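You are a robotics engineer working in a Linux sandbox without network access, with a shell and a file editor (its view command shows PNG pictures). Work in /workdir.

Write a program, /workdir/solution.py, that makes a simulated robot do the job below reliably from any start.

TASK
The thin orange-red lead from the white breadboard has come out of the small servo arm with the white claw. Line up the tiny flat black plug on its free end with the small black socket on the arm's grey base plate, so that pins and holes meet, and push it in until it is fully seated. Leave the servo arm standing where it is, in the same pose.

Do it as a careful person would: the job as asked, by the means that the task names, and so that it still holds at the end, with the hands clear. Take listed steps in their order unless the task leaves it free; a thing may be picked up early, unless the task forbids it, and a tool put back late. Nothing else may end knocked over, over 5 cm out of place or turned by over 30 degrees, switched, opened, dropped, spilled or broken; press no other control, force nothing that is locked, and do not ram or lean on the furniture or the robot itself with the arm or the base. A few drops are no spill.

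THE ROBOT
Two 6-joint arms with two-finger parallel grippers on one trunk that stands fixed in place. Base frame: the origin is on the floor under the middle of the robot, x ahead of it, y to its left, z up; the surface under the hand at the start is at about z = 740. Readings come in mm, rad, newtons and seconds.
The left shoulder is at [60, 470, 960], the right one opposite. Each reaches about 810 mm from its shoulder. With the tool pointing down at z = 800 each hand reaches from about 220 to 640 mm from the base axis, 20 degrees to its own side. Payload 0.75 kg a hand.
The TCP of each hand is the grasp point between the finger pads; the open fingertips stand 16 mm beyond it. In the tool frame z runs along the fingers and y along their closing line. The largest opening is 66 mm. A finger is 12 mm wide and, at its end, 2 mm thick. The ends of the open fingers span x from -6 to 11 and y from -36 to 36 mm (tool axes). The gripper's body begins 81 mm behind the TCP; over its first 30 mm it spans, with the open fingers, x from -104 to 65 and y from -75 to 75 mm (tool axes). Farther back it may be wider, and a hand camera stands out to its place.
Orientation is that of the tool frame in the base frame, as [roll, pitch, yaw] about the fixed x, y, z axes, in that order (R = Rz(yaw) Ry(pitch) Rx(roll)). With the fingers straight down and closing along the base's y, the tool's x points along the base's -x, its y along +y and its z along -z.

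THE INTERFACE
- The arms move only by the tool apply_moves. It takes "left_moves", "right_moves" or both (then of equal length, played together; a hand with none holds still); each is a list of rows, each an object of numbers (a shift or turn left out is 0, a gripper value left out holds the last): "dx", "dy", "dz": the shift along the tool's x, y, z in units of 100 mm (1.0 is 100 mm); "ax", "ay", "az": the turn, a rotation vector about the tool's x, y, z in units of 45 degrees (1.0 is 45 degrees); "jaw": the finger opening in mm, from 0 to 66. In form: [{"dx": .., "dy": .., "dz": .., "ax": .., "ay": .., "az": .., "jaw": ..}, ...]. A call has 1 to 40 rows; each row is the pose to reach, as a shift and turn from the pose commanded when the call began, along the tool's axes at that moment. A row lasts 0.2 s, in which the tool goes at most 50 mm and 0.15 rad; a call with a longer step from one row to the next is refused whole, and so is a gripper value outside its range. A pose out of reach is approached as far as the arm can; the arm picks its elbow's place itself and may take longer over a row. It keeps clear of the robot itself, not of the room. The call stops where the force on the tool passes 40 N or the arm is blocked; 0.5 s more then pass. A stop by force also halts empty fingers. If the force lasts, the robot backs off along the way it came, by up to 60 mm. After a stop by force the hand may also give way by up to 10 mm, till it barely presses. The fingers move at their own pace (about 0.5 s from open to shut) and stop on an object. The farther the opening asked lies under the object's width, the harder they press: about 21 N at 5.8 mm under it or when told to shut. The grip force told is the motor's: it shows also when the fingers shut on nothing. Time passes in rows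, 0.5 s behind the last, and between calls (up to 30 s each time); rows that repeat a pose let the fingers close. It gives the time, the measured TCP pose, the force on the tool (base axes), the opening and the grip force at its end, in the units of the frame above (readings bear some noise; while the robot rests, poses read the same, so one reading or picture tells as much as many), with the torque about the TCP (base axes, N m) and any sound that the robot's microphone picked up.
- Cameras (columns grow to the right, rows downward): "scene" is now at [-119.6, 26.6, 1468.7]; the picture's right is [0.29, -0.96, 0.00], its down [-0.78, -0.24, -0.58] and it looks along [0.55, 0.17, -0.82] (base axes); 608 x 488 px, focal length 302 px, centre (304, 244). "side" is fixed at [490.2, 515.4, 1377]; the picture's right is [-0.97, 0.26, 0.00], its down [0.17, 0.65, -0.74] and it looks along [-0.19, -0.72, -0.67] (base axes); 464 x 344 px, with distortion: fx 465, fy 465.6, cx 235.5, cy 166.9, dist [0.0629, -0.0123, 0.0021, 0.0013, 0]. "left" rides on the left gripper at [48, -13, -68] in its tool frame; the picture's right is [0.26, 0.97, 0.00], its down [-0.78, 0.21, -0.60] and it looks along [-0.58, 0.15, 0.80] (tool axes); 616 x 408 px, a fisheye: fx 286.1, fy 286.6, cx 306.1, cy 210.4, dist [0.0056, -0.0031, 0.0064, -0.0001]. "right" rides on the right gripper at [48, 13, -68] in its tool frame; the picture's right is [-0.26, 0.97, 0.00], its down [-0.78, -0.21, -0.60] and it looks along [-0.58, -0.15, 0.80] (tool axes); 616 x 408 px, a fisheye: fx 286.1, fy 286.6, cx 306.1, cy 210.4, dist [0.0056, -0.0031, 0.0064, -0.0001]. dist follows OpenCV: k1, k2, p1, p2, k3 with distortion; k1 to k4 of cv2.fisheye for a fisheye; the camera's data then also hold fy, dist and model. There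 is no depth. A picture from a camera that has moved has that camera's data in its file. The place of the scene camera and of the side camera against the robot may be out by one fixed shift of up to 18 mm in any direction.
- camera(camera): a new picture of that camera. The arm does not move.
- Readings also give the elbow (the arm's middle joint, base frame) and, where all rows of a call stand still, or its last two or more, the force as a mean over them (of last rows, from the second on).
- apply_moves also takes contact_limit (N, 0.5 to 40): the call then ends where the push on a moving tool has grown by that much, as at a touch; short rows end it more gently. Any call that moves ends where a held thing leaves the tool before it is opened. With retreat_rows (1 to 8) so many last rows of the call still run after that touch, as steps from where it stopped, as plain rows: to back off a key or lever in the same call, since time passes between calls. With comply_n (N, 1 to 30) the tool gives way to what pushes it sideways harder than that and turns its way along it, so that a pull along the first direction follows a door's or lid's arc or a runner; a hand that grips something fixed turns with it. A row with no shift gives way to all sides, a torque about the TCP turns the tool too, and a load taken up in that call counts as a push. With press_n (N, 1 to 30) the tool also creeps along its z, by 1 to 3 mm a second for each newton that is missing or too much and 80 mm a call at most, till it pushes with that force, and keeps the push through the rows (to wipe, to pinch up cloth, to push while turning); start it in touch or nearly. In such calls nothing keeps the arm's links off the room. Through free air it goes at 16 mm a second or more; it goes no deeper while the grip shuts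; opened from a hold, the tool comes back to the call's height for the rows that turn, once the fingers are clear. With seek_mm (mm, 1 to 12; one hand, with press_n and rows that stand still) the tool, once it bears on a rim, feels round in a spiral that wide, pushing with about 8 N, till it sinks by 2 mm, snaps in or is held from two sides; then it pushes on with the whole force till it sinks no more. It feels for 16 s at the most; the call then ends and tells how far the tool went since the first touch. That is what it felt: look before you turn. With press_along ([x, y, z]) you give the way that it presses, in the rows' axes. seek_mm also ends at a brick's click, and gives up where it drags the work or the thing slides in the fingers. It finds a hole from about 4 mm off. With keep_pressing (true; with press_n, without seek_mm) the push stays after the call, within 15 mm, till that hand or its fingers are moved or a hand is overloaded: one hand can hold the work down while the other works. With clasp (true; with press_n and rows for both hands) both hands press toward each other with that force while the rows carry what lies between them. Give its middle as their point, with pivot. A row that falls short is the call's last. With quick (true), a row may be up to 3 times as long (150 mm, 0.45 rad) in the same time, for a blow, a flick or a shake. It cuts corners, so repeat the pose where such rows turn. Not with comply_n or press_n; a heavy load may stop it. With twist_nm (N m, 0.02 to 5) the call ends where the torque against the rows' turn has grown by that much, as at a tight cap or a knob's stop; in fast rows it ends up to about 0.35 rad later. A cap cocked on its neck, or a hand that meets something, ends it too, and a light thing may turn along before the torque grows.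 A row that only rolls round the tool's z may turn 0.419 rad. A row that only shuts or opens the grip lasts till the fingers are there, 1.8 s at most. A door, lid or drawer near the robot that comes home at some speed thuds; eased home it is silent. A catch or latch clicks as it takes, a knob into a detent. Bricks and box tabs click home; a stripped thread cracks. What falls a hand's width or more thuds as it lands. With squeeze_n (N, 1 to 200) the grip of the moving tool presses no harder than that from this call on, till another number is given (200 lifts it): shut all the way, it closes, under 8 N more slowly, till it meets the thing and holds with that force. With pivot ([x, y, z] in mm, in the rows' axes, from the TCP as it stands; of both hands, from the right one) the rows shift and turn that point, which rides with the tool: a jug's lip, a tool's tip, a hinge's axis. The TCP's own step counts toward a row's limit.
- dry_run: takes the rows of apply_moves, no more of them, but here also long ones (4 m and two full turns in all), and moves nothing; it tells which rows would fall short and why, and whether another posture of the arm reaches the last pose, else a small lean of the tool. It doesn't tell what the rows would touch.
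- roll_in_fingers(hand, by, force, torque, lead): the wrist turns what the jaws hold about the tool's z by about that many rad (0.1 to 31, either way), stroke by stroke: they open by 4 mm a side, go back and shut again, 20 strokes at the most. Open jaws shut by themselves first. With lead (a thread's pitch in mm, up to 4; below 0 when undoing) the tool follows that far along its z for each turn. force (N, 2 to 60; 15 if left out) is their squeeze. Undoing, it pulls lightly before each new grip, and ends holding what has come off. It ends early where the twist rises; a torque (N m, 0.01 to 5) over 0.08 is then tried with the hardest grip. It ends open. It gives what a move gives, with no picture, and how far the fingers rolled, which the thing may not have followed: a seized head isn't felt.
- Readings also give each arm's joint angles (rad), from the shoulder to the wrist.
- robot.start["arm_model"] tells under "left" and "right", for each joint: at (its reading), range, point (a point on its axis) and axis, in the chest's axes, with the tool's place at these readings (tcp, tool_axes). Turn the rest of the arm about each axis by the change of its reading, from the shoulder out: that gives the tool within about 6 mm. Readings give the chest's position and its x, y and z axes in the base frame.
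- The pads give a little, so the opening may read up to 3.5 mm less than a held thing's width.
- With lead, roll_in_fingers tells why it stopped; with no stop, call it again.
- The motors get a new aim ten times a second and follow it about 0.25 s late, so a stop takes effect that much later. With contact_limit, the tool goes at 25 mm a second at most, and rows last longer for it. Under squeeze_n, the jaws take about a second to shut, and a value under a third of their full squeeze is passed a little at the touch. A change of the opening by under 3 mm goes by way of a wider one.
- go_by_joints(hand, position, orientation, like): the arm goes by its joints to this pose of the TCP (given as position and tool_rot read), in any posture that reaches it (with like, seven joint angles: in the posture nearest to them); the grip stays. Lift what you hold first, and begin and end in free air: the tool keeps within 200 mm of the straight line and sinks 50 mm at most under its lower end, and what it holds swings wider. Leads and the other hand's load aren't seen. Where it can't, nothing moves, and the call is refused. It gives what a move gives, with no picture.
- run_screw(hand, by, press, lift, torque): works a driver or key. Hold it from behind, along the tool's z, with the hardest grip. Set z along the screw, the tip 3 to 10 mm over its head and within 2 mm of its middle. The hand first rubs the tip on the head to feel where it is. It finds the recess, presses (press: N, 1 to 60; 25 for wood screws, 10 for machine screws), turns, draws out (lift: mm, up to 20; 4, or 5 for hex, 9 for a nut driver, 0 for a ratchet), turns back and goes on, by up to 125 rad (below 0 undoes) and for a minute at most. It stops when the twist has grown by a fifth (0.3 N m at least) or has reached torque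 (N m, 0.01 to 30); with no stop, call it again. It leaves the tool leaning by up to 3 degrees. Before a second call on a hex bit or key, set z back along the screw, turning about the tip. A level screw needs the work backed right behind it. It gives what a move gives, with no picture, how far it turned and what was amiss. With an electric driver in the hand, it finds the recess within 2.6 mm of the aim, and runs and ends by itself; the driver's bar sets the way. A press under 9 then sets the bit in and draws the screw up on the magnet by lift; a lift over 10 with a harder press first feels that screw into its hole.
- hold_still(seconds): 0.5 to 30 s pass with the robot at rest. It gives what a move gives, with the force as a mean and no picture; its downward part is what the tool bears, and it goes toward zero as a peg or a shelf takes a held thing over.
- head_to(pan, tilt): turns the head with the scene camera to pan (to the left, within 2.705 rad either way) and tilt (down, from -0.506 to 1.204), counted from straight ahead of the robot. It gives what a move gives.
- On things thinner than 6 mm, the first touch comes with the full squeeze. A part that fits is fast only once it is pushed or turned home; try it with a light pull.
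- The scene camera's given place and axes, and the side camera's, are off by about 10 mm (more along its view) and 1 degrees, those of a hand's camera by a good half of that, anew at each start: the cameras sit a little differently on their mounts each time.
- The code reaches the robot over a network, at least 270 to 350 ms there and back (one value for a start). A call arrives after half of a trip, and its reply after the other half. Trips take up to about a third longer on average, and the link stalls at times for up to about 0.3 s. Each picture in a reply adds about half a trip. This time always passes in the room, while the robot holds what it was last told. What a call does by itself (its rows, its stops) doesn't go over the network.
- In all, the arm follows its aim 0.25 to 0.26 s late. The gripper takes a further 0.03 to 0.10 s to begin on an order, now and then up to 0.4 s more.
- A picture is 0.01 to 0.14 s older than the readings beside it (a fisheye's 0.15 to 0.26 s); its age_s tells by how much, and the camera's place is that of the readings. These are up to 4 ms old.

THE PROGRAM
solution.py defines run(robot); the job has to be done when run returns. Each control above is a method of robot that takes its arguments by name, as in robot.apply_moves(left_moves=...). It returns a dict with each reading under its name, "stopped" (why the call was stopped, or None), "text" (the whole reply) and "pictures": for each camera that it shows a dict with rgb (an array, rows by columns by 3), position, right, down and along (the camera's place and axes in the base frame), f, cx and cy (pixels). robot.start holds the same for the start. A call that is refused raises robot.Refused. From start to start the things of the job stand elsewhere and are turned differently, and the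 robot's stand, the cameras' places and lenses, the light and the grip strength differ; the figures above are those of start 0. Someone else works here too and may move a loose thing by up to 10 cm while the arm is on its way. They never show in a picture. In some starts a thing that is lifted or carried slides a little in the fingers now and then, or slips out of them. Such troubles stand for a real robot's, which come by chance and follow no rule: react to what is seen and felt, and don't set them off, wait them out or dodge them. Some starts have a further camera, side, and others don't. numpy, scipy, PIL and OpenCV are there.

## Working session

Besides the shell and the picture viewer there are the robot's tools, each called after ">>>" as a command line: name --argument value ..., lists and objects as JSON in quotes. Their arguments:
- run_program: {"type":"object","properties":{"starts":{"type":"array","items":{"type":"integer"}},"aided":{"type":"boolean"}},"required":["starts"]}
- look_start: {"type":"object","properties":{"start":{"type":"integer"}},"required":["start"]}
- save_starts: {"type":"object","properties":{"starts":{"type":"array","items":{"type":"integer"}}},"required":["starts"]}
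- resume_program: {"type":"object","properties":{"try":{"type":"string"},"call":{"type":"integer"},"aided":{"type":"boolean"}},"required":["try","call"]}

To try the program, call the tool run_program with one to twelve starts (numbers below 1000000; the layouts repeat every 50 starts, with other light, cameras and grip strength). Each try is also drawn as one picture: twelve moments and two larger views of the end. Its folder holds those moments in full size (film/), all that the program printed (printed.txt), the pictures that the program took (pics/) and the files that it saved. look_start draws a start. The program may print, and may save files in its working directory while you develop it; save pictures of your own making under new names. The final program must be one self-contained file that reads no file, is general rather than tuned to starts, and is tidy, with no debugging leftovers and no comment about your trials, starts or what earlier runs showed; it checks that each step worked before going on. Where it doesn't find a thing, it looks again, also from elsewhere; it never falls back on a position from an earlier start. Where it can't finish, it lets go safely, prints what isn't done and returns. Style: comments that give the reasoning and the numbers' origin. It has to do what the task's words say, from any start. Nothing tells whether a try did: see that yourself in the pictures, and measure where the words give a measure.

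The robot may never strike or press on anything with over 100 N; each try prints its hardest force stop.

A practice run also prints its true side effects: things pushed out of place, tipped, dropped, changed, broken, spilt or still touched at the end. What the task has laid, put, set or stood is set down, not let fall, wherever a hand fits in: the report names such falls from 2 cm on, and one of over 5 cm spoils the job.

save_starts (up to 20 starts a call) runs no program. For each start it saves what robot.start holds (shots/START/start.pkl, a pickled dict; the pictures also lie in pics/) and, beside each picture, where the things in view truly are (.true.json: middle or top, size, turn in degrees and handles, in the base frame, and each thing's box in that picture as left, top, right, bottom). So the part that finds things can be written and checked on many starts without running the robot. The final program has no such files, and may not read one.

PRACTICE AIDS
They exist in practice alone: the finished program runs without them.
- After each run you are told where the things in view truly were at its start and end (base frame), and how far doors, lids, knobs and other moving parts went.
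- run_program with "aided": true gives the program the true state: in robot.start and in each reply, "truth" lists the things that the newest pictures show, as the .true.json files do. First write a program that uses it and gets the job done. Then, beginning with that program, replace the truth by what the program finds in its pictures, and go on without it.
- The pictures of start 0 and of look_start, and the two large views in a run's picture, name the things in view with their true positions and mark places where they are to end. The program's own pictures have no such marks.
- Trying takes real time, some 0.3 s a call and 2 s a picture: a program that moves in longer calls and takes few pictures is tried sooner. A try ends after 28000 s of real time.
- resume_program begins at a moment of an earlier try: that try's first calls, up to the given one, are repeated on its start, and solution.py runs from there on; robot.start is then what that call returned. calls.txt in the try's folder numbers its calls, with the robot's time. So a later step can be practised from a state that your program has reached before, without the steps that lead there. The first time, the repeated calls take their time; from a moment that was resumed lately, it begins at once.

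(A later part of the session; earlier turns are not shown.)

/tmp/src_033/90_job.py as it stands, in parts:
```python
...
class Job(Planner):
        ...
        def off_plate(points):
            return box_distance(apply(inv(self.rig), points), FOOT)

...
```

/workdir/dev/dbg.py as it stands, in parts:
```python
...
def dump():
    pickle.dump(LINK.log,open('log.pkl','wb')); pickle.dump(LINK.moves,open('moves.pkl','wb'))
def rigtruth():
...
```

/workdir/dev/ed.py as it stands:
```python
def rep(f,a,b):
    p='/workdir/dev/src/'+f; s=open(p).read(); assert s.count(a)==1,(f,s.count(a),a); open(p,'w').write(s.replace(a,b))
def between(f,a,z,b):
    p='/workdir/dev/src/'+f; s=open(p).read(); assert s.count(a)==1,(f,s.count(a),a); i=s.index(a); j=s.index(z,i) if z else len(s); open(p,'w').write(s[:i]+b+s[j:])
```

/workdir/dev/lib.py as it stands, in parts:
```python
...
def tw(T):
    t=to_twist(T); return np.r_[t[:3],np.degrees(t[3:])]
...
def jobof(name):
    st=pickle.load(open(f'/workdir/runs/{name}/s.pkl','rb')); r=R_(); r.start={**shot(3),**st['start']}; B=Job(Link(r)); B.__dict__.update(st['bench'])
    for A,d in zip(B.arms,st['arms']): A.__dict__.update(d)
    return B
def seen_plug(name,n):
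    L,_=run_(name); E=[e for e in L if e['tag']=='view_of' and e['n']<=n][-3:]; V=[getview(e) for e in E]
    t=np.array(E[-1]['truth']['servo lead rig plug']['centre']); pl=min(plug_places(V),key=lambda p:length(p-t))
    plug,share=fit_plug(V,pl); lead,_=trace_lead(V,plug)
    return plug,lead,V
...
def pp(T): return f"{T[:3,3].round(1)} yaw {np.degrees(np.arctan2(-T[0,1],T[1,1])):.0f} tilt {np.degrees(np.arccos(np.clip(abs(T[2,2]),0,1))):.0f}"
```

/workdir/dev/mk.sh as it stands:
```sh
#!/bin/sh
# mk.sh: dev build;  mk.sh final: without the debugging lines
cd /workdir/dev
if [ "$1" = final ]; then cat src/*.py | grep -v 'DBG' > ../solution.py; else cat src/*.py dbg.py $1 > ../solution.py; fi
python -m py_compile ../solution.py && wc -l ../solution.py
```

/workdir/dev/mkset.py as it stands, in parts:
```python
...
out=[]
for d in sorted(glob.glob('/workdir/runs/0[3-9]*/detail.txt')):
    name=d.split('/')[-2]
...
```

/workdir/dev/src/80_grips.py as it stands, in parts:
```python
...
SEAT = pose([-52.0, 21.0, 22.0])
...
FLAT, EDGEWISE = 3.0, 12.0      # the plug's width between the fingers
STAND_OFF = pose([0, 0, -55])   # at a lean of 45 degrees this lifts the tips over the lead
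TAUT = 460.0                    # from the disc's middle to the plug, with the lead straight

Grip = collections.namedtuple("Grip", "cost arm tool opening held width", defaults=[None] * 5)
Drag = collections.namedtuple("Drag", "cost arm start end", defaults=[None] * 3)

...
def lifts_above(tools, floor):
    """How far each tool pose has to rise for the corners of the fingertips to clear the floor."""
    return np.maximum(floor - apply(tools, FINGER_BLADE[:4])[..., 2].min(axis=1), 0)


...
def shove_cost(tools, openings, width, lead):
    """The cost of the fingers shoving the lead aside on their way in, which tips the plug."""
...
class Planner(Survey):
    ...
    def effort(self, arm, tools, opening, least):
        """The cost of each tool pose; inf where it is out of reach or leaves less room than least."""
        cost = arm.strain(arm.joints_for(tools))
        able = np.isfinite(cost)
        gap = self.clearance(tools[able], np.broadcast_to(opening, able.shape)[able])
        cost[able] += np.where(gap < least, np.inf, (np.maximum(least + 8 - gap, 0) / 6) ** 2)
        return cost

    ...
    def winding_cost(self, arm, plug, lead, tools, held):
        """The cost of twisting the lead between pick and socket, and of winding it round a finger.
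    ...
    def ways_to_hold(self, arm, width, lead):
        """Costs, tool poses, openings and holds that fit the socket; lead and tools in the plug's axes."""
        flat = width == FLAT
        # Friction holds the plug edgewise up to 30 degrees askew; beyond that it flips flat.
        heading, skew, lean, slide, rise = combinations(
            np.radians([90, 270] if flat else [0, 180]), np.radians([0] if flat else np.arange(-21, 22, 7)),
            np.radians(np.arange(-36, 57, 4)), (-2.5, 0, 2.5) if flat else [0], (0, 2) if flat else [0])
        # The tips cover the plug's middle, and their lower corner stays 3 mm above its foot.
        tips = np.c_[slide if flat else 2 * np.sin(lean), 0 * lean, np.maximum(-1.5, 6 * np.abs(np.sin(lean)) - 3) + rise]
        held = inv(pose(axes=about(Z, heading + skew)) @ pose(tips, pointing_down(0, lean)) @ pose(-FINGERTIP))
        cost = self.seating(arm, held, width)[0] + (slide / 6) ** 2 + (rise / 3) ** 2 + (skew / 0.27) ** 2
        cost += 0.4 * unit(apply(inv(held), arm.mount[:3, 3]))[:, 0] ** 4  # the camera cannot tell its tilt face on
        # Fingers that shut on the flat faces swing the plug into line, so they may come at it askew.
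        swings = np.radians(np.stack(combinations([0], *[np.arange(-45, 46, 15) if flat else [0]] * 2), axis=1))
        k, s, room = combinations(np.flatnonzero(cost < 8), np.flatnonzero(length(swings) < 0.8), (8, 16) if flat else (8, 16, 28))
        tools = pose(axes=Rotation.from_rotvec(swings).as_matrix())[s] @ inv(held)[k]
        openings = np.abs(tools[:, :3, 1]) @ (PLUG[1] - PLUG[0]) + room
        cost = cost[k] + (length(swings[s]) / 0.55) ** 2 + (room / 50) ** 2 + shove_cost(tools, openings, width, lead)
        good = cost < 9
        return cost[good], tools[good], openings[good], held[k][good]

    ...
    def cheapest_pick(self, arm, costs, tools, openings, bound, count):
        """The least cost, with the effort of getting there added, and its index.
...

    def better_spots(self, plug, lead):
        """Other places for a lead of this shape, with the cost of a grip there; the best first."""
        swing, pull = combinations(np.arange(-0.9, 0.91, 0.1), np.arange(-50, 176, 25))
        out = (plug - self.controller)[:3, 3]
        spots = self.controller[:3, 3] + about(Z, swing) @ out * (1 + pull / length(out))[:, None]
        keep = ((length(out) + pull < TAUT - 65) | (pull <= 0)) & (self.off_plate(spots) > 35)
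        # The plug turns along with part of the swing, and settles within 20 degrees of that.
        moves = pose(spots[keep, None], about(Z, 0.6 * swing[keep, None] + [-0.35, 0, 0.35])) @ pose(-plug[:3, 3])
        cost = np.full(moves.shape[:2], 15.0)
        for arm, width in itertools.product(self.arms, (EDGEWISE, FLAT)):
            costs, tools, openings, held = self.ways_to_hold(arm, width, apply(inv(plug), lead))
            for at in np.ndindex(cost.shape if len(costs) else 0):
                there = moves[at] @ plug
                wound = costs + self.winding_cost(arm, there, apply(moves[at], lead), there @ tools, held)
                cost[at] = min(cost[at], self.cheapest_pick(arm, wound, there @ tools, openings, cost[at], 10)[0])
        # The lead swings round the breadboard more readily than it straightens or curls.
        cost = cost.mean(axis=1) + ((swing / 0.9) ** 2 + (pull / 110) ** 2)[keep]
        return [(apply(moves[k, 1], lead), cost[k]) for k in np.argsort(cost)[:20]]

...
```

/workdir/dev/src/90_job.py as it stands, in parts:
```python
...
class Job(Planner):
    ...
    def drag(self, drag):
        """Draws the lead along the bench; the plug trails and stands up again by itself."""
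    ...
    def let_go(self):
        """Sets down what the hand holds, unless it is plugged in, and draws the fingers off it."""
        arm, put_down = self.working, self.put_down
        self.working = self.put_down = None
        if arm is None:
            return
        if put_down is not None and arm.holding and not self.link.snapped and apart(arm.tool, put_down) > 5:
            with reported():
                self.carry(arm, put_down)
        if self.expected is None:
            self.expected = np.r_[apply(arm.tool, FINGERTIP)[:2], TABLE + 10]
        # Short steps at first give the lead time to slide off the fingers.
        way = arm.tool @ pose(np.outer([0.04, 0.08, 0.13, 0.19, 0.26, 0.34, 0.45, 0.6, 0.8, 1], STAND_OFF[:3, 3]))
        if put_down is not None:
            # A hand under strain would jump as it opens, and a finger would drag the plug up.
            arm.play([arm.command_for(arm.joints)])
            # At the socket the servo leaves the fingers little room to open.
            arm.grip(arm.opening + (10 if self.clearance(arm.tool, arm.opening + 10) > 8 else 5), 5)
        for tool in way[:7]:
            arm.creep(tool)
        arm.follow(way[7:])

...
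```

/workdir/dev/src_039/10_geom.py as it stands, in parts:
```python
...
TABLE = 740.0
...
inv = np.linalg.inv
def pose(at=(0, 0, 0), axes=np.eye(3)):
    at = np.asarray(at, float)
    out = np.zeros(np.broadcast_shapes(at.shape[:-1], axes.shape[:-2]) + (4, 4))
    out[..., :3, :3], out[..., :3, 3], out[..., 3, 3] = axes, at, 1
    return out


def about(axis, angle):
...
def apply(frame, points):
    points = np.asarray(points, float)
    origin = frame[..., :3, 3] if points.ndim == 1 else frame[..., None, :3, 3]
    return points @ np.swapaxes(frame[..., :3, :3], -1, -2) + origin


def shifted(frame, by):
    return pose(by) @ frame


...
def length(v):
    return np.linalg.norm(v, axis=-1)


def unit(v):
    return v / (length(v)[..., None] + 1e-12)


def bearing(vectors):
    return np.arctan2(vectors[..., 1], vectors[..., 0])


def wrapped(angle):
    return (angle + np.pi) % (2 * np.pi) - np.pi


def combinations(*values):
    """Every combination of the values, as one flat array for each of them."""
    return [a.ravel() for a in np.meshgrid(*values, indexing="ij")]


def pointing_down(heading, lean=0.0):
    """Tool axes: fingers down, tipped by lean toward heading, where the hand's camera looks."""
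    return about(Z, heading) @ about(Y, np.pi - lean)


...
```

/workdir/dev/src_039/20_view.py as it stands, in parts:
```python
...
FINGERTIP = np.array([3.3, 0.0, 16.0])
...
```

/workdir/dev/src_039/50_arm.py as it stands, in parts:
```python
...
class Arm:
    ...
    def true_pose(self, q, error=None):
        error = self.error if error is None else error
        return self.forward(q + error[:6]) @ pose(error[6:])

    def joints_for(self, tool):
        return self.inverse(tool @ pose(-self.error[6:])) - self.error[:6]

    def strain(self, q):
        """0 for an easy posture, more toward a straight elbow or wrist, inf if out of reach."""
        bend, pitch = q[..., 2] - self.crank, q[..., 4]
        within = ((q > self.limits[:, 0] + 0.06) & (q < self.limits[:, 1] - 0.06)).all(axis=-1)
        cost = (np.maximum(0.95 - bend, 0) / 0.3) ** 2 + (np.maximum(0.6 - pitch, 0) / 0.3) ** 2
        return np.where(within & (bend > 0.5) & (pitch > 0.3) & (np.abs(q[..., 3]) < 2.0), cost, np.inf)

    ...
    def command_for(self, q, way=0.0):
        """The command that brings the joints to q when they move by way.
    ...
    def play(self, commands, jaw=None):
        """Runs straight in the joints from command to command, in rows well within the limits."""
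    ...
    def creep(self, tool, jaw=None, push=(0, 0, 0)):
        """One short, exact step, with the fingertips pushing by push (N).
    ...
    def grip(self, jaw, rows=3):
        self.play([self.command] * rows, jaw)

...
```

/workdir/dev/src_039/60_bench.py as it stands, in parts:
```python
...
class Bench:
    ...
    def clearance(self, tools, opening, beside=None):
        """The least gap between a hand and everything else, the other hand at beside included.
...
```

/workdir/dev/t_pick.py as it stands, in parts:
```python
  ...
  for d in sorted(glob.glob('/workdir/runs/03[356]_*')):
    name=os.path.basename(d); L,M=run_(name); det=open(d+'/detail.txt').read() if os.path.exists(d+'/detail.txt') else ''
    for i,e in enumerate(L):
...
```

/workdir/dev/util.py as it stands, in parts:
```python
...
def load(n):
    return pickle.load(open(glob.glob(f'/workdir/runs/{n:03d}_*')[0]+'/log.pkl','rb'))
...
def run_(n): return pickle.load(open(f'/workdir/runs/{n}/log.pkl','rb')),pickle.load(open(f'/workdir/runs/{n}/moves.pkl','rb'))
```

View /workdir/runs/040_start107/film.png

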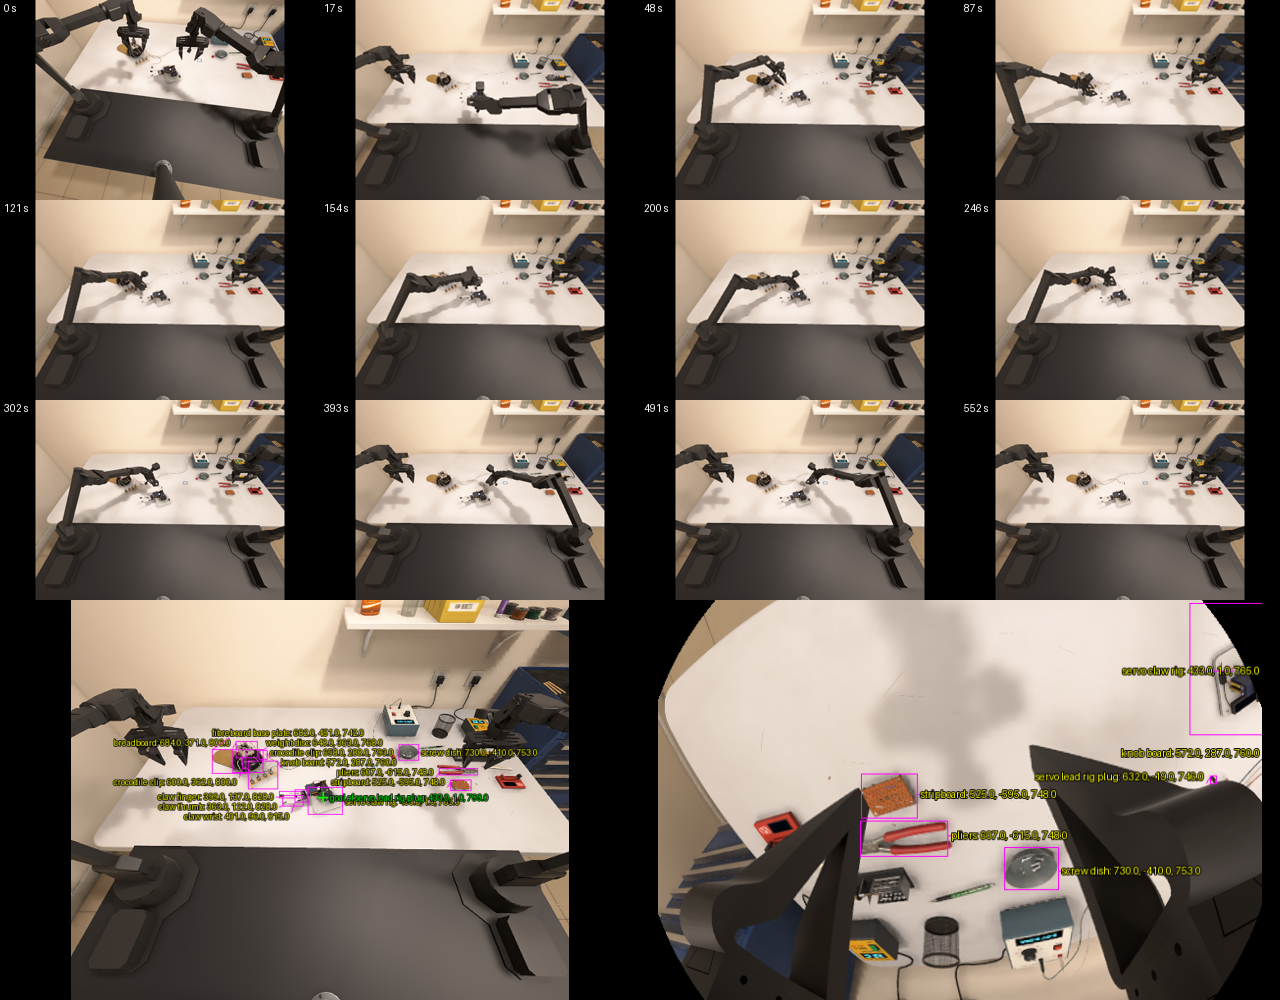

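```bash
cd /workdir/dev; python - <<'E'
from ed import *
between('90_job.py','        # Short steps at first give the lead time','        for tool in way[:7]:','''        start, opening = arm.tool, arm.opening
        if put_down is not None:
            # A hand under strain would jump as it opens, and a finger would drag the plug up.
            arm.play([arm.command_for(arm.joints)])
            arm.grip(opening + 5, 5)
            # The hand wavers by 2 mm as it rises, so the fingers open further. Where the servo
            # leaves one of them no room, the hand gives way to the other side.
            aside = max(np.outer([0, -4, 4], [0, 1, 0]), key=lambda shift: min(self.clearance(start @ pose(shift), opening + 14), 6))
            arm.creep(start @ pose(0.4 * aside), opening + 9)
            start = start @ pose(aside)
            arm.creep(start, opening + 14)
        # Short steps at first give the lead time to slide off the fingers.
        way = start @ pose(np.outer([0.04, 0.08, 0.13, 0.19, 0.26, 0.34, 0.45, 0.6, 0.8, 1], STAND_OFF[:3, 3]))
''')
rep('80_grips.py','''        cost += 0.4 * unit(apply(inv(held), arm.mount[:3, 3]))[:, 0] ** 4  # the camera cannot tell its tilt face on
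''','''        # The camera cannot tell its tilt when it sees it face on or end on.
        cost += unit(apply(inv(held), arm.mount[:3, 3])) ** [4, 0, 20] @ [0.4, 0, 0.5]
''')
E
cat > t.py <<'E'
from lib import *
import time
B=jobof('040_start107'); plug,lead,V=seen_plug('040_start107',41)
print(pp(plug),B.controller[:3,3],[a.shoulder for a in B.arms]); print(lead[::4,:].round())
loc=apply(inv(plug),lead)
W={}
for arm in B.arms:
  for w in (EDGEWISE,FLAT):
    c,t,o,h=B.ways_to_hold(arm,w,loc); W[arm,w]=(c,t,o,h)
    print(arm.hand,w,len(c),c.min(initial=99))
    seen=set()
    for k in np.argsort(c)[:400]:
        z=inv(h[k])[:3,2]; key=tuple(np.round(z,1))
        if key not in seen and len(seen)<6: seen.add(key); print('   ',round(c[k],1),'tool z in plug',z,'world',(B.rig@SEAT)[:3,:3]@z)
for yaw in (-160,-130,-100,-70,170,140):
    print('yaw',yaw,'  y=',list(range(160,-81,-30)))
    for x in range(620,380,-30):
        row=[]
        for y in range(160,-81,-30):
            P=pose([x,y,746],about(Z,np.radians(yaw))); best=np.inf
            for (arm,w),(c,t,o,h) in W.items():
                if len(c): best=min(best,B.cheapest_pick(arm,c,P@t,o,best,40)[0])
            row.append(' ## ' if B.off_plate(P[:3,3])<10 else f'{best:4.1f}' if np.isfinite(best) else '  . ')
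        print(x,*row)
E
python t.py
```

```text
[496.6 177.5 746.4] yaw -158 tilt 1 [691.82 363.63 740.  ] [array([ 59.9, 470. , 959.9]), array([  59.9, -470. ,  959.9])]
[[497. 177. 752.]
 [502. 179. 766.]
 [517. 181. 768.]
 [529. 177. 758.]
 [537. 167. 749.]
 [545. 154. 744.]
 [551. 139. 742.]
 [560. 126. 741.]
 [572. 115. 742.]
 [587. 111. 743.]
 [603. 113. 742.]
 [614. 124. 744.]]
left 12.0 0 99.0
left 3.0 0 99.0
right 12.0 531 0.1521983309931031
    0.2 tool z in plug [ 0.34  0.   -0.94] world [-0.13  0.32 -0.94]
    0.2 tool z in plug [ 0.28  0.   -0.96] world [-0.1   0.26 -0.96]
    0.2 tool z in plug [ 0.41  0.   -0.91] world [-0.15  0.38 -0.91]
    0.2 tool z in plug [ 0.21  0.   -0.98] world [-0.08  0.19 -0.98]
    0.2 tool z in plug [ 0.47  0.   -0.88] world [-0.17  0.44 -0.88]
    0.2 tool z in plug [ 0.53  0.   -0.85] world [-0.2   0.49 -0.85]
right 3.0 10127 0.4135656432775706
    0.4 tool z in plug [-0.   -0.74 -0.67] world [ 0.69  0.27 -0.67]
    0.7 tool z in plug [-0.   -0.64 -0.77] world [ 0.6   0.24 -0.77]
    0.7 tool z in plug [-0.   -0.53 -0.85] world [ 0.49  0.2  -0.85]
    0.8 tool z in plug [-0.   -0.47 -0.88] world [ 0.44  0.17 -0.88]
    1.0 tool z in plug [-0.   -0.79 -0.62] world [ 0.73  0.29 -0.62]
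    1.1 tool z in plug [-0.   -0.41 -0.91] world [ 0.38  0.15 -0.91]
yaw -160   y= [160, 130, 100, 70, 40, 10, -20, -50, -80]
620   .    .    .    .    .    .   9.9  2.6  2.2
590   .    .    .    .    .   3.2  2.5  2.1  1.5
560   .    .    .    .    .   2.9  1.6  1.2  1.1
530   .    .    .    .    .   1.6  1.1  0.8  0.6
500   .    .    .    .    .   1.4  ##   0.6  0.6
470   .    .    .    .   ##   ##   ##   ##   0.4
440   .    .    .   ##   ##   ##   ##   ##   0.4
410   .    .    .    .   ##   ##   ##   ##   ## 
yaw -130   y= [160, 130, 100, 70, 40, 10, -20, -50, -80]
620   .    .    .    .    .    .    .   8.5  3.2
590   .    .    .    .    .   9.3  3.8  2.6  2.3
560   .    .    .    .  10.3  3.0  2.4  2.3  1.9
530   .    .    .    .    .   2.6  2.0  1.8  1.6
500   .    .    .    .    .   2.4  ##   1.3  1.1
470   .    .    .    .   ##   ##   ##   ##   1.1
440   .    .    .   ##   ##   ##   ##   ##   0.6
410   .    .    .    .   ##   ##   ##   ##   ## 
yaw -100   y= [160, 130, 100, 70, 40, 10, -20, -50, -80]
620   .    .    .    .    .    .    .    .   9.3
590   .    .    .    .    .    .    .   8.6  5.6
560   .    .    .    .    .   9.9  6.7  4.4  3.5
530   .    .    .    .    .   5.6  3.7  3.0  2.5
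500   .    .    .    .    .   5.1  ##   2.3  2.3
470   .    .    .    .   ##   ##   ##   ##   1.7
440   .    .    .   ##   ##   ##   ##   ##   1.4
410   .    .    .    .   ##   ##   ##   ##   ## 
yaw -70   y= [160, 130, 100, 70, 40, 10, -20, -50, -80]
620   .    .    .    .    .    .    .    .    . 
590   .    .    .    .    .    .    .    .    . 
560   .    .    .    .    .    .    .  10.6  7.8
530   .    .    .    .    .    .   9.3  7.5  5.6
500   .    .    .    .    .  10.2  ##   5.0  3.5
470   .    .    .    .   ##   ##   ##   ##   2.0
440   .    .    .   ##   ##   ##   ##   ##   2.1
410   .    .    .    .   ##   ##   ##   ##   ## 
yaw 170   y= [160, 130, 100, 70, 40, 10, -20, -50, -80]
620   .    .    .    .    .    .   3.1  1.4  0.9
590   .    .    .    .    .   3.1  1.1  0.8  0.7
560   .    .    .    .    .   1.4  0.8  0.5  0.4
530   .    .    .    .    .   0.7  0.4  0.4  0.4
500   .    .    .    .    .   2.4  ##   0.5  0.4
470   .    .    .    .   ##   ##   ##   ##   0.5
440   .    .    .   ##   ##   ##   ##   ##   0.5
410   .    .    .    .   ##   ##   ##   ##   ## 
yaw 140   y= [160, 130, 100, 70, 40, 10, -20, -50, -80]
620   .    .    .    .    .    .   2.2  1.5  1.0
590   .    .    .    .    .   3.1  1.3  1.0  0.9
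560   .    .    .    .    .   1.5  1.1  0.9  0.8
530   .    .    .    .    .   3.5  1.3  0.9  1.0
500   .    .    .    .    .    .   ##   1.3  1.2
470   .    .    .    .   ##   ##   ##   ##   1.1
440   .    .    .   ##   ##   ##   ##   ##   0.4
410   .    .    .    .   ##   ##   ##   ##   ## 
```

```bash
cd /workdir/dev; cat ../runs/033_start57/printed.txt | cut -c1-170; cat > t.py <<'E'
from lib import *
B=jobof('040_start107'); L,M=run_('040_start107'); a=B.arms[0]
for m in M:
    if 82<=m['n']<=97:
        p=m['truth']['servo lead rig plug']; t=a.true_pose(m['q']); c=a.true_pose(m['c'][-1])
        print(m['n'],m['tag'],'w',m['w'],apply(t,FINGERTIP).round(1),t[:3,2],'cmd',apply(c,FINGERTIP).round(1),m['F'],p['centre'],p['yaw'],p['tilt'],m['q'])
E
python t.py; sed -n '85,88p' ../runs/040_start107/calls.txt | cut -c1-600
python - <<'E'
from lib import *
for f in sorted(glob.glob('/workdir/runs/03[3-9]*/s.pkl')+glob.glob('/workdir/runs/040*/s.pkl')):
    st=pickle.load(open(f,'rb')); T=st['truth']
    d=T.get('weight disc')
    if d: print(f[14:26],(st['bench']['controller'][:2,3]-d['centre'][:2]).round(),end='; ')
E
```

```text
stored s.pkl 31
[41] [496.7 177.9 746.7] yaw -157 tilt 1 41 grip none
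dragged 4.63 left [  45.6 -158.5] -29.0
[65] [522.3  35.6 746.2] yaw -134 tilt 2 45 grip none
dragged 15.52 left [-14.1  96.2] 29.0
[89] [506.9 131.7 746.3] yaw -139 tilt 1 43 grip none
[99] the fingers have missed the lead @drag<new<attempt<run
[109] [507.4 142.9 746.5] yaw -160 tilt 2 43 grip none
[119] the fingers have missed the lead @drag<new<attempt<run
[129] [508.9 150.  746.8] yaw -167 tilt 1 44 grip none
dragged 4.81 left [  33.7 -127.2] -29.0
[153] [545.8  16.  745.3] yaw -131 tilt 1 46 grip 3.6 right w3 lean 34 open 22
slack 11.44
  [187] ['heard: snap']
snapped at step 8
END 195 431.2 TRUE [433.0, -55.0, 762.0] inrig [-51.9  21.   22. ] yaw 111.0 tilt 0
82 creep w 16.0 [568.8  88.6 745.7] [ 0.37 -0.61 -0.71] cmd [571.3  83.2 750.9] [-15.0, 11.0, 13.0] [526.0, 72.0, 748.0] -144.0 45 [ 0.53  0.91  1.37  1.2   0.36 -1.59]
83 creep w 16.0 [569.6  87.  746. ] [ 0.37 -0.61 -0.7 ] cmd [570.7  83.  749.6] [-5.0, 5.5, 7.8] [527.0, 70.0, 748.0] -142.0 42 [ 0.53  0.92  1.37  1.24  0.36 -1.61]
84 grip w 0.0 [567.9  84.9 745.6] [ 0.36 -0.61 -0.7 ] cmd [570.7  83.  749.6] [-12.9, 7.8, 10.8] [528.0, 66.0, 746.0] -127.0 7 [ 0.53  0.92  1.37  1.21  0.36 -1.59]
85 follow w 0.0 [566.7  84.4 745.8] [ 0.36 -0.61 -0.7 ] cmd [573.9  79.2 778. ] [16.0, -9.0, -12.3] [528.0, 66.0, 746.0] -126.0 5 [ 0.53  0.92  1.37  1.21  0.37 -1.58]
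88 let_go w 0.0 [582.1  18.6 745.7] [ 0.35 -0.62 -0.7 ] cmd [587.3  13.3 765.9] [-1.3, 1.6, -0.2] [554.0, -19.0, 746.0] -95.0 8 [ 0.62  1.08  1.03  0.8   0.42 -1.08]
89 grip w 10.0 [581.8  18.2 745.8] [ 0.35 -0.62 -0.7 ] cmd [587.3  13.3 765.9] [-0.9, 0.6, -0.9] [552.0, -23.0, 746.0] -92.0 5 [ 0.62  1.08  1.03  0.8   0.41 -1.08]
90 creep w 10.0 [580.7  18.  745.9] [ 0.35 -0.62 -0.7 ] cmd [589.5  14.3 780.4] [19.8, -15.3, -10.8] [552.0, -23.0, 746.0] -91.0 5 [ 0.62  1.07  1.03  0.83  0.42 -1.11]
91 creep w 10.0 [579.4  20.6 745.9] [ 0.35 -0.62 -0.7 ] cmd [589.5  16.8 782.1] [19.2, -13.9, -11.8] [552.0, -22.0, 746.0] -88.0 8 [ 0.61  1.06  1.05  0.83  0.41 -1.11]
92 creep w 10.0 [578.2  22.3 747.6] [ 0.35 -0.62 -0.71] cmd [588.3  18.4 784.9] [21.3, -13.9, -11.7] [553.0, -21.0, 746.0] -85.0 7 [ 0.61  1.05  1.06  0.82  0.41 -1.1 ]
93 creep w 10.0 [577.8  24.6 751.3] [ 0.35 -0.62 -0.71] cmd [587.9  20.9 788.1] [21.3, -14.6, -11.7] [555.0, -18.0, 746.0] -84.0 5 [ 0.61  1.04  1.08  0.82  0.41 -1.11]
94 creep w 10.0 [576.2  27.3 753.5] [ 0.34 -0.62 -0.71] cmd [586.6  23.6 791. ] [21.2, -14.0, -11.0] [555.0, -18.0, 746.0] -84.0 5 [ 0.61  1.02  1.1   0.84  0.41 -1.13]
95 creep w 10.0 [574.9  30.4 757. ] [ 0.35 -0.62 -0.7 ] cmd [585.2  26.6 794.4] [21.0, -13.8, -12.2] [555.0, -18.0, 746.0] -84.0 5 [ 0.61  1.01  1.13  0.87  0.4  -1.17]
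96 creep w 10.0 [571.9  33.8 762. ] [ 0.35 -0.62 -0.7 ] cmd [581.9  30.2 798.4] [20.2, -13.0, -10.9] [555.0, -18.0, 746.0] -84.0 5 [ 0.6   0.98  1.17  0.9   0.39 -1.19]
97 follow w 10.0 [562.6  53.9 784.4] [ 0.35 -0.62 -0.7 ] cmd [571.6  50.1 818.1] [18.7, -11.5, -9.9] [555.0, -18.0, 746.0] -84.0 5 [ 0.58  0.87  1.3   0.97  0.39 -1.29]
85 189.1 s apply_moves
86 191.8 s apply_moves
87 192.8 s go_by_joints
88 193.9 s apply_moves
033_start50/ [-15.  -8.]; 033_start53/ [-15.  15.]; 033_start55/ [18.  7.]; 033_start57/ [ 3. -1.]; 033_start62/ [-1. 21.]; 033_start65/ [-10.   3.]; 036_start55/ [18.  7.]; 036_start60/ [22. 16.]; 036_start61/ [10. -3.]; 036_start63/ [ 7. 16.]; 036_start64/ [-9. -4.]; 036_start66/ [11.  3.]; 036_start67/ [42. 16.]; 036_start68/ [16. 20.]; 036_start69/ [-23.  22.]; 038_start102 [ 6. 20.]; 038_start106 [16. 14.]; 038_start115 [-2. -4.]; 038_start60/ [23. 16.]; 038_start63/ [ 7. 16.]; 038_start67/ [42. 17.]; 040_start100 [17.  4.]; 040_start103 [ 4. 15.]; 040_start107 [44.  1.]; 040_start112 [-5. -4.]; 040_start117 [ 2. 23.]; 040_start63/ [ 7. 16.]; 
```

```bash
cd /workdir/dev; cat > t_drags.py <<'E'
from lib import *
import os
rows=[]
for f in sorted(glob.glob('/workdir/runs/0[3-9]*/detail.txt')):
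    name=f.split('/')[-2]; D=re.findall(r'^(\d+) dragged [\d.]+ (\w+) \[ *(\S+) +(\S+?) *\] (\S+)',open(f).read(),re.M)
    if not D or not os.path.exists(f.replace('detail.txt','moves.pkl')): continue
    M=pickle.load(open(f.replace('detail.txt','moves.pkl'),'rb'))
    if 'servo lead rig plug' not in M[-1]['truth']: continue
    at=lambda n:[m for m in M if m['n']<=n][-1]['truth']
    p0=None
    for n,h,dx,dy,t in D:
        n=int(n); P=[at(k)['servo lead rig plug'] for k in (n-11,n,n+11)]; p0=p0 or P[0]
        if 'weight disc' not in at(n): continue
        a=np.array(at(n)['weight disc']['centre']); v=[np.array(p['centre'])-a for p in P]; b=[np.degrees(bearing(u)) for u in v]
        w=lambda x:(x+180)%360-180
        print(f"{name[:3]}/{name[9:]:3} {h[0]} d {length(v[0]):.0f}>{length(v[1]):.0f}>{length(v[2]):.0f} sw {w(b[1]-b[0]):3.0f}>{w(b[2]-b[0]):3.0f} turn {float(t):3.0f} hook {w(P[0]['yaw']-b[0]):4.0f} dyaw {w(P[1]['yaw']-P[0]['yaw']):4.0f}>{w(P[2]['yaw']-P[0]['yaw']):4.0f} tilt {P[0]['tilt']}>{P[1]['tilt']}>{P[2]['tilt']} miss {length(v[2][:2]-v[0][:2]-[float(dx),float(dy)]):.0f}")
E
python t_drags.py
```

```text
033/50  l d 254>267>267 sw -39>-39 turn  -0 hook  152 dyaw    0>   0 tilt 4>3>3 miss 1
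033/53  r d 403>380>380 sw -17>-17 turn  -0 hook  165 dyaw    2>   2 tilt 2>1>1 miss 3
033/55  l d 321>309>309 sw  29> 29 turn   0 hook  164 dyaw   30>  32 tilt 3>20>25 miss 18
033/57  l d 235>344>344 sw  18> 18 turn -29 hook  -28 dyaw   23>  23 tilt 0>4>2 miss 27
033/57  l d 344>266>266 sw -11>-11 turn  29 hook  -23 dyaw   -6>  -6 tilt 2>1>1 miss 2
033/57  l d 249>356>356 sw  17> 17 turn -29 hook  -44 dyaw   36>  36 tilt 0>1>1 miss 7
033/62  l d 287>347>347 sw -23>-23 turn  -0 hook   34 dyaw  -13> -13 tilt 0>2>2 miss 19
033/65  l d 424>391>392 sw   0>  0 turn  -0 hook   86 dyaw  -40> -39 tilt 35>15>34 miss 39
036/55  r d 305>356>357 sw   5>  5 turn  -0 hook  164 dyaw   38>  38 tilt 30>35>30 miss 27
036/60  l d 376>358>360 sw  -4> -5 turn   0 hook  129 dyaw   46>   4 tilt 90>114>90 miss 9
036/63  r d 450>455>447 sw  -9> -9 turn   0 hook -123 dyaw   17>   2 tilt 8>35>58 miss 18
036/63  l d 447>457>449 sw   2>  1 turn   0 hook -109 dyaw   14>   6 tilt 73>70>74 miss 12
036/63  l d 449>456>450 sw   1>  1 turn  -0 hook -105 dyaw   15>   6 tilt 74>75>75 miss 12
036/63  l d 450>455>450 sw   0>  0 turn   0 hook  -99 dyaw    9>   1 tilt 75>71>76 miss 11
036/67  l d 411>394>395 sw  -1> -1 turn   0 hook  113 dyaw   -9>  -7 tilt 53>52>53 miss 7
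038/115 l d 424>383>392 sw   2> -0 turn   0 hook   86 dyaw  -42> -40 tilt 34>37>34 miss 41
038/63  r d 450>457>447 sw  -9>-10 turn   0 hook -123 dyaw   13>  -1 tilt 8>24>57 miss 15
038/63  l d 446>456>453 sw  -4> -4 turn  -0 hook -114 dyaw   20>   8 tilt 65>60>75 miss 10
038/63  l d 453>411>413 sw   0>  0 turn   0 hook -102 dyaw   13>   2 tilt 75>67>77 miss 3
038/63  l d 417>452>451 sw   7>  7 turn   0 hook -148 dyaw   78> -19 tilt 87>81>90 miss 12
038/63  l d 451>450>451 sw   1>  0 turn  -0 hook -174 dyaw   98>   2 tilt 90>84>90 miss 3
040/100 l d 256>256>256 sw -39>-39 turn   0 hook  136 dyaw    9>   3 tilt 1>3>3 miss 2
040/103 l d 404>387>391 sw -17>-24 turn  -0 hook  165 dyaw  -24> -66 tilt 2>8>21 miss 44
040/107 l d 234>291>299 sw  13> 14 turn  -0 hook  -28 dyaw  -19>  16 tilt 0>16>0 miss 4
040/107 l d 393>362>365 sw   2>  2 turn  -0 hook   20 dyaw   19>   8 tilt 5>20>3 miss 4
040/107 r d 365>387>383 sw   3>  4 turn   0 hook   25 dyaw  -26>   4 tilt 3>11>4 miss 8
040/112 l d 287>377>364 sw -20>-22 turn   0 hook   34 dyaw   15>  -3 tilt 0>5>2 miss 19
```

```bash
cd /workdir/dev; cp -r src src_043; python - <<'E'
from ed import *
between('80_grips.py','    def better_spots(','','''    def spots_for(self, plug, lead, now):
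        """Where the lead, first seen as lead and lying as now, may be drawn to.

        Gives its course at each spot and, for each of TURNS, the cost of going on from there.
        """
        anchor, handle = self.controller[:3, 3], min(13, len(lead) - 1, len(now) - 1)
        out, gone = lead[0] - anchor, now[0] - lead[0]
        swing, pull = combinations(np.arange(-0.9, 0.91, 0.1), np.arange(-50, max(TAUT - 20 - length(out), 1), 25))
        spots = anchor + about(Z, swing) @ out * (1 + np.outer(pull / length(out), [1, 1, 0]))
        swing, pull, spots = (part[self.off_plate(spots) > 25] for part in (swing, pull, spots))
        # The plug turns along with half of the swing; what else it has turned so far is taken to go on.
        turned = bearing(now[handle] - now[0]) - bearing(lead[handle] - lead[0])
        extra = wrapped(turned - 0.5 * wrapped(bearing(out + gone) - bearing(out)))
        heading = 0.5 * swing + extra * np.clip((spots - lead[0]) @ gone / (gone @ gone + 400), 0, 1.2)
        moves = pose(spots, about(Z, heading)) @ pose(-lead[0])
        scatter = np.arange(-2, 3) * 0.35
        outcomes = moves[:, None] @ pose(lead[handle], about(Z, scatter)) @ pose(-lead[handle])
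        cost = np.full(outcomes.shape[:2], 15.0)
        for arm, width in itertools.product(self.arms, (EDGEWISE, FLAT)):
            costs, tools, openings, held = self.ways_to_hold(arm, width, apply(inv(plug), lead))
            for at in np.ndindex(cost.shape if len(costs) else 0):
                there = outcomes[at] @ plug
                wound = costs + self.winding_cost(arm, there, apply(outcomes[at], lead), there @ tools, held)
                cost[at] = min(cost[at], self.cheapest_pick(arm, wound, there @ tools, openings, cost[at], 10)[0])
        # The lead swings round the breadboard more readily than it straightens or curls.
        cost += ((swing / 0.9) ** 2 + (pull / 110) ** 2)[:, None]
        # It keeps half of the hand's turn, give or take 20 degrees.
        odds = np.exp(-((scatter[:, None] - 0.5 * TURNS) / 0.4) ** 2)
        odds /= odds.sum(axis=0)
        # From a poor spot the way leads on by a further drag.
        onward = ((cost @ odds).min(axis=1) + 3 + length(spots[:, None] - spots) / 40).min(axis=1)
        return apply(moves, lead), np.minimum(cost, onward[:, None]) @ odds

    def plan_drag(self, lead):
        """The best way to take hold of the lead and draw the plug to a better spot."""
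        best = Drag(np.inf)
        at_rest = self.at_rest or (pose(lead[0], about(Z, bearing(lead[0] - lead[8]))), lead)
        count = min(len(lead), len(at_rest[1])) - 2
        k, heading, lean = combinations(np.arange(10, count, 2), np.radians([-25, 0, 25, 155, 180, 205]),
                                        np.radians(np.arange(-30, 46, 15)))
        tools = pose(lead[k], pointing_down(heading + bearing(lead[k + 2] - lead[k - 2]), lean)) @ pose([0, 0, 5] - FINGERTIP)
        tools = shifted(tools, np.outer(lifts_above(tools, TABLE - 0.5), [0, 0, 1]))
        # 50 mm from the plug the lead stands clear of the bench and still steers the plug.
        base = shove_cost(tools, 16.0, 0.0, lead[:8]) + ((k - 13) / 10) ** 2
        courses, onward = self.spots_for(*at_rest, lead)
        # A drag has risks of its own: an arch that runs along the plug's faces readily rolls over.
        onward += 1.2 + 2 * unit(apply(inv(at_rest[0]), at_rest[1][:14])[-1, :2])[1] ** 2
        for arm in self.arms:
            start = base + self.effort(arm, np.array([tools, tools @ STAND_OFF]), 16, 9.0).max(axis=0)
            n, turn = combinations(np.argsort(start)[:min(40, np.isfinite(start).sum())], range(len(TURNS)))
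            for spot in np.argsort(onward.min(axis=1)):
                if len(n) and onward[spot].min() + start.min() / 3 < best.cost:
                    shifts = (courses[spot, k[n]] - lead[k[n]]) * [1, 1, 0]
                    ends = pose(lead[k[n]] + shifts, about(Z, TURNS[turn])) @ shifted(tools[n], -lead[k[n]])
                    end = self.effort(arm, np.array([ends, ends @ STAND_OFF]), 16, 9.0).max(axis=0)
                    cost = onward[spot, turn] + (start[n] + end) / 3 + 0.5 * TURNS[turn] ** 2
                    cost[length(shifts) + 30 * np.abs(TURNS[turn]) < 25] = np.inf  # it would spring back
                    if cost.min() < best.cost:
                        best = Drag(cost.min(), arm, tools[n[np.argmin(cost)]], ends[np.argmin(cost)])
        return best
''')
rep('80_grips.py','''
Grip = collections''','''TURNS = np.radians([0, -25, 25, -50, 50])  # of a hand that draws the lead along

Grip = collections''')
E
cat > t.py <<'E'
from lib import *
import time
def dd(d): return 'none' if d.arm is None else f"{d.cost:.1f} {d.arm.hand} from {apply(d.start,FINGERTIP).round()} by {(apply(d.end,FINGERTIP)-apply(d.start,FINGERTIP))[:2].round()} turn {tw(d.end@inv(d.start))[5]:.0f} z {d.start[:3,2]}"
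for run,ns in (('040_start107',(41,74,109,142,190)),('033_start57',(41,65)),('040_start100',(41,)),('040_start112',(45,))):
    B=jobof(run)
    for n in ns:
        plug,lead,V=seen_plug(run,n); B.at_rest=B.at_rest or (plug,lead); t=time.time()
        print(run,n,pp(plug),dd(B.plan_drag(lead)),round(time.time()-t),'s')
E
python t.py
```

```text
040_start107 41 [496.6 177.5 746.4] yaw -158 tilt 1 10.4 left from [525. 179. 759.] by [  26. -111.] turn -25 z [ 0.24 -0.09 -0.97] 19 s
040_start107 74 [515.   89.1 746.2] yaw -141 tilt 1 7.3 left from [567.  88. 743.] by [ 17. -84.] turn 0 z [ 0.36 -0.61 -0.71] 20 s
040_start107 109 [549.  -20.9 747.4] yaw -82 tilt 9 13.8 left from [553.   8. 764.] by [ 2. 39.] turn -0 z [ 0.07 -0.7  -0.71] 20 s
040_start107 142 [570.5   1.  746.2] yaw -76 tilt 2 none 20 s
040_start107 190 [593.8 -19.1 746.4] yaw -72 tilt 4 13.2 right from [596.   4. 765.] by [-62.   4.] turn 50 z [ 0.64  0.3  -0.71] 19 s
033_start57 41 [496.7 177.9 746.7] yaw -157 tilt 1 11.1 left from [527. 179. 757.] by [  32. -102.] turn -0 z [ 0.23 -0.12 -0.97] 21 s
033_start57 65 [522.3  35.6 746.2] yaw -134 tilt 2 10.9 left from [589.  44. 742.] by [-16. -23.] turn 0 z [ 0.43 -0.26 -0.87] 20 s
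040_start100 41 [518.5  95.6 745.1] yaw 14 tilt 2 5.3 left from [502.  61. 749.] by [-118.  155.] turn 0 z [-0.02 -0.5  -0.87] 15 s
040_start112 45 [411.   99.5 745.1] yaw -95 tilt 2 4.7 left from [428. 127. 754.] by [-135.    9.] turn -50 z [-0.18 -0.18 -0.97] 33 s
```

```bash
cd /workdir/dev; cat > t1.py <<'E'
from lib import *
B=jobof('040_start107'); plug,lead,V=seen_plug('040_start107',142); print(lead[::3].round().tolist()); print(B.arms[0].lengths,B.arms[0].limits,B.arms[0].crank)
for arm in B.arms:
  for k in (6,10,14,20,30):
    heading,lean,roll=combinations(np.radians([-40,-25, 0, 25,40,140, 155, 180, 205,220]),np.radians(np.arange(-30, 61, 15)),np.radians([0,-20,20,-35,35]))
    tools = pose(lead[k], pointing_down(heading + bearing(lead[k + 2] - lead[k - 2]), lean)@about(X,roll)) @ pose([0, 0, 5] - FINGERTIP)
    s=arm.strain(arm.joints_for(tools)); e=B.effort(arm,np.array([tools,tools@STAND_OFF]),16,9.).max(axis=0)
    print(arm.hand,k,[(int(np.degrees(r)),round(s[roll==r].min(),1),round(e[roll==r].min(),1)) for r in np.unique(roll)])
E
python t1.py | sed 's/np.float64//g'
```

```text
[[570.0, 1.0, 752.0], [570.0, 3.0, 764.0], [570.0, 13.0, 769.0], [572.0, 25.0, 767.0], [576.0, 33.0, 760.0], [585.0, 37.0, 753.0], [595.0, 39.0, 747.0], [606.0, 40.0, 742.0], [618.0, 43.0, 741.0], [629.0, 47.0, 742.0], [640.0, 52.0, 743.0], [649.0, 59.0, 744.0], [658.0, 68.0, 744.0], [665.0, 77.0, 741.0], [671.0, 87.0, 739.0], [674.0, 98.0, 737.0]]
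[305.87 300.05 199.72] [[-3.05  3.05]
 [-1.82  1.22]
 [ 0.03  3.11]
 [-3.05  3.05]
 [-1.83  2.2 ]
 [-3.05  3.05]] 0.19601904273760803
left 6 [(-35, (0.0), (0.2)), (-20, (0.0), (0.2)), (0, (0.0), (0.4)), (20, (0.3), (0.7)), (35, (0.2), (0.3))]
left 10 [(-35, (0.0), (0.5)), (-20, (0.1), (0.8)), (0, (0.0), (0.3)), (20, (0.3), (0.9)), (35, (0.0), (0.3))]
left 14 [(-35, (0.1), (0.2)), (-20, (0.4), (inf)), (0, (0.1), (1.9)), (20, (0.2), (0.4)), (35, (0.2), (0.4))]
left 20 [(-35, (0.8), (2.0)), (-20, (0.1), (inf)), (0, (0.4), (inf)), (20, (0.2), (1.4)), (35, (0.3), (1.4))]
left 30 [(-35, (inf), (inf)), (-20, (inf), (inf)), (0, (inf), (inf)), (20, (inf), (inf)), (35, (inf), (inf))]
right 6 [(-35, (1.0), (1.0)), (-20, (0.3), (0.9)), (0, (0.9), (2.2)), (20, (0.3), (inf)), (35, (0.1), (0.8))]
right 10 [(-35, (1.4), (inf)), (-20, (0.6), (inf)), (0, (0.7), (inf)), (20, (0.6), (2.2)), (35, (1.0), (1.4))]
right 14 [(-35, (inf), (inf)), (-20, (inf), (inf)), (0, (inf), (inf)), (20, (inf), (inf)), (35, (inf), (inf))]
right 20 [(-35, (inf), (inf)), (-20, (inf), (inf)), (0, (inf), (inf)), (20, (inf), (inf)), (35, (inf), (inf))]
right 30 [(-35, (inf), (inf)), (-20, (inf), (inf)), (0, (inf), (inf)), (20, (inf), (inf)), (35, (inf), (inf))]
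```

```bash
cd /workdir/dev; python - <<'E'
from ed import *
rep('80_grips.py','''        Gives its course at each spot and, for each of TURNS, the cost of going on from there.''','''        Gives the shift to each spot and, for each of TURNS, the cost of going on from there.''')
rep('80_grips.py','''        return apply(moves, lead), np.minimum''','''        return (apply(moves, lead[handle]) - now[handle]) * [1, 1, 0], np.minimum''')
between('80_grips.py','        count = min(len(lead), len(at_rest','','''        k, heading, lean, roll = combinations(np.arange(6, len(lead) - 2, 2), np.radians([-30, 0, 30, 150, 180, 210]),
                                              np.radians(np.arange(-30, 61, 15)), (0, -0.4, 0.4))
        axes = pointing_down(heading + bearing(lead[k + 2] - lead[k - 2]), lean) @ about(X, roll)
        tools = pose(lead[k], axes) @ pose([0, 0, 5] - FINGERTIP)
        tools = shifted(tools, np.outer(lifts_above(tools, TABLE - 0.5), [0, 0, 1]))
        # 50 mm from the plug the lead stands clear of the bench and still steers the plug.
        base = shove_cost(tools, 16.0, 0.0, lead[:8]) + ((k - 13) / 10) ** 2 + 2 * (k < 10) + (roll / 0.25) ** 2 + 2 * (lean > 0.8)
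        base[(roll != 0) & (lead[k, 2] < TABLE + 10)] = np.inf  # the lower finger would meet the bench
        shifts, onward = self.spots_for(*at_rest, lead)
        # A drag has risks of its own: an arch that runs along the plug's faces readily rolls over.
        onward += 1.2 + 2 * unit(apply(inv(at_rest[0]), at_rest[1][:14])[-1, :2])[1] ** 2 + 0.8 * TURNS ** 2
        onward[length(shifts)[:, None] + 30 * np.abs(TURNS) < 25] = np.inf  # it would spring back
        for arm in self.arms:
            start = base + self.effort(arm, np.array([tools, tools @ STAND_OFF]), 16, 9.0).max(axis=0)
            n = np.flatnonzero(np.isfinite(start))
            for spot, turn in zip(*np.unravel_index(np.argsort(onward, axis=None), onward.shape)):
                if onward[spot, turn] + start.min() / 3 < best.cost:
                    ends = pose(lead[k[n]] + shifts[spot], about(Z, TURNS[turn])) @ shifted(tools[n], -lead[k[n]])
                    cost, m = self.cheapest_pick(arm, start[n], ends, np.full(len(n), 16), 3 * (best.cost - onward[spot, turn]), 20)
                    if onward[spot, turn] + cost / 3 < best.cost:
                        best = Drag(onward[spot, turn] + cost / 3, arm, tools[n[m]], ends[m])
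        return best
''')
E
python t.py
```

```text
040_start107 41 [496.6 177.5 746.4] yaw -158 tilt 1 6.7 left from [530. 173. 755.] by [  38. -169.] turn 0 z [ 0.27 -0.66 -0.71] 19 s
040_start107 74 [515.   89.1 746.2] yaw -141 tilt 1 7.1 left from [567.  88. 743.] by [ 17. -84.] turn -0 z [ 0.31 -0.64 -0.71] 19 s
040_start107 109 [549.  -20.9 747.4] yaw -82 tilt 9 10.6 left from [590.  36. 752.] by [-25. -11.] turn -50 z [ 0.54 -0.26 -0.8 ] 19 s
040_start107 142 [570.5   1.  746.2] yaw -76 tilt 2 10.6 left from [591.  37. 747.] by [-46. -25.] turn -50 z [ 0.53 -0.29 -0.8 ] 19 s
040_start107 190 [593.8 -19.1 746.4] yaw -72 tilt 4 9.8 left from [594.  -1. 765.] by [-61.   1.] turn -25 z [ 0.27 -0.71 -0.65] 19 s
033_start57 41 [496.7 177.9 746.7] yaw -157 tilt 1 8.2 left from [513. 177. 763.] by [  40. -182.] turn 0 z [ 0.26 -0.54 -0.8 ] 21 s
033_start57 65 [522.3  35.6 746.2] yaw -134 tilt 2 8.3 left from [553.  46. 755.] by [ 14. -42.] turn -0 z [ 0.19 -0.57 -0.8 ] 21 s
040_start100 41 [518.5  95.6 745.1] yaw 14 tilt 2 5.3 left from [502.  61. 749.] by [-117.  155.] turn -0 z [-0.07 -0.5  -0.87] 16 s
040_start112 45 [411.   99.5 745.1] yaw -95 tilt 2 4.9 left from [434. 128. 749.] by [-135.    9.] turn -50 z [-0.21 -0.14 -0.97] 32 s
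```

```bash
cd /workdir/dev; ./mk.sh
```

```text
1758 ../solution.py
```

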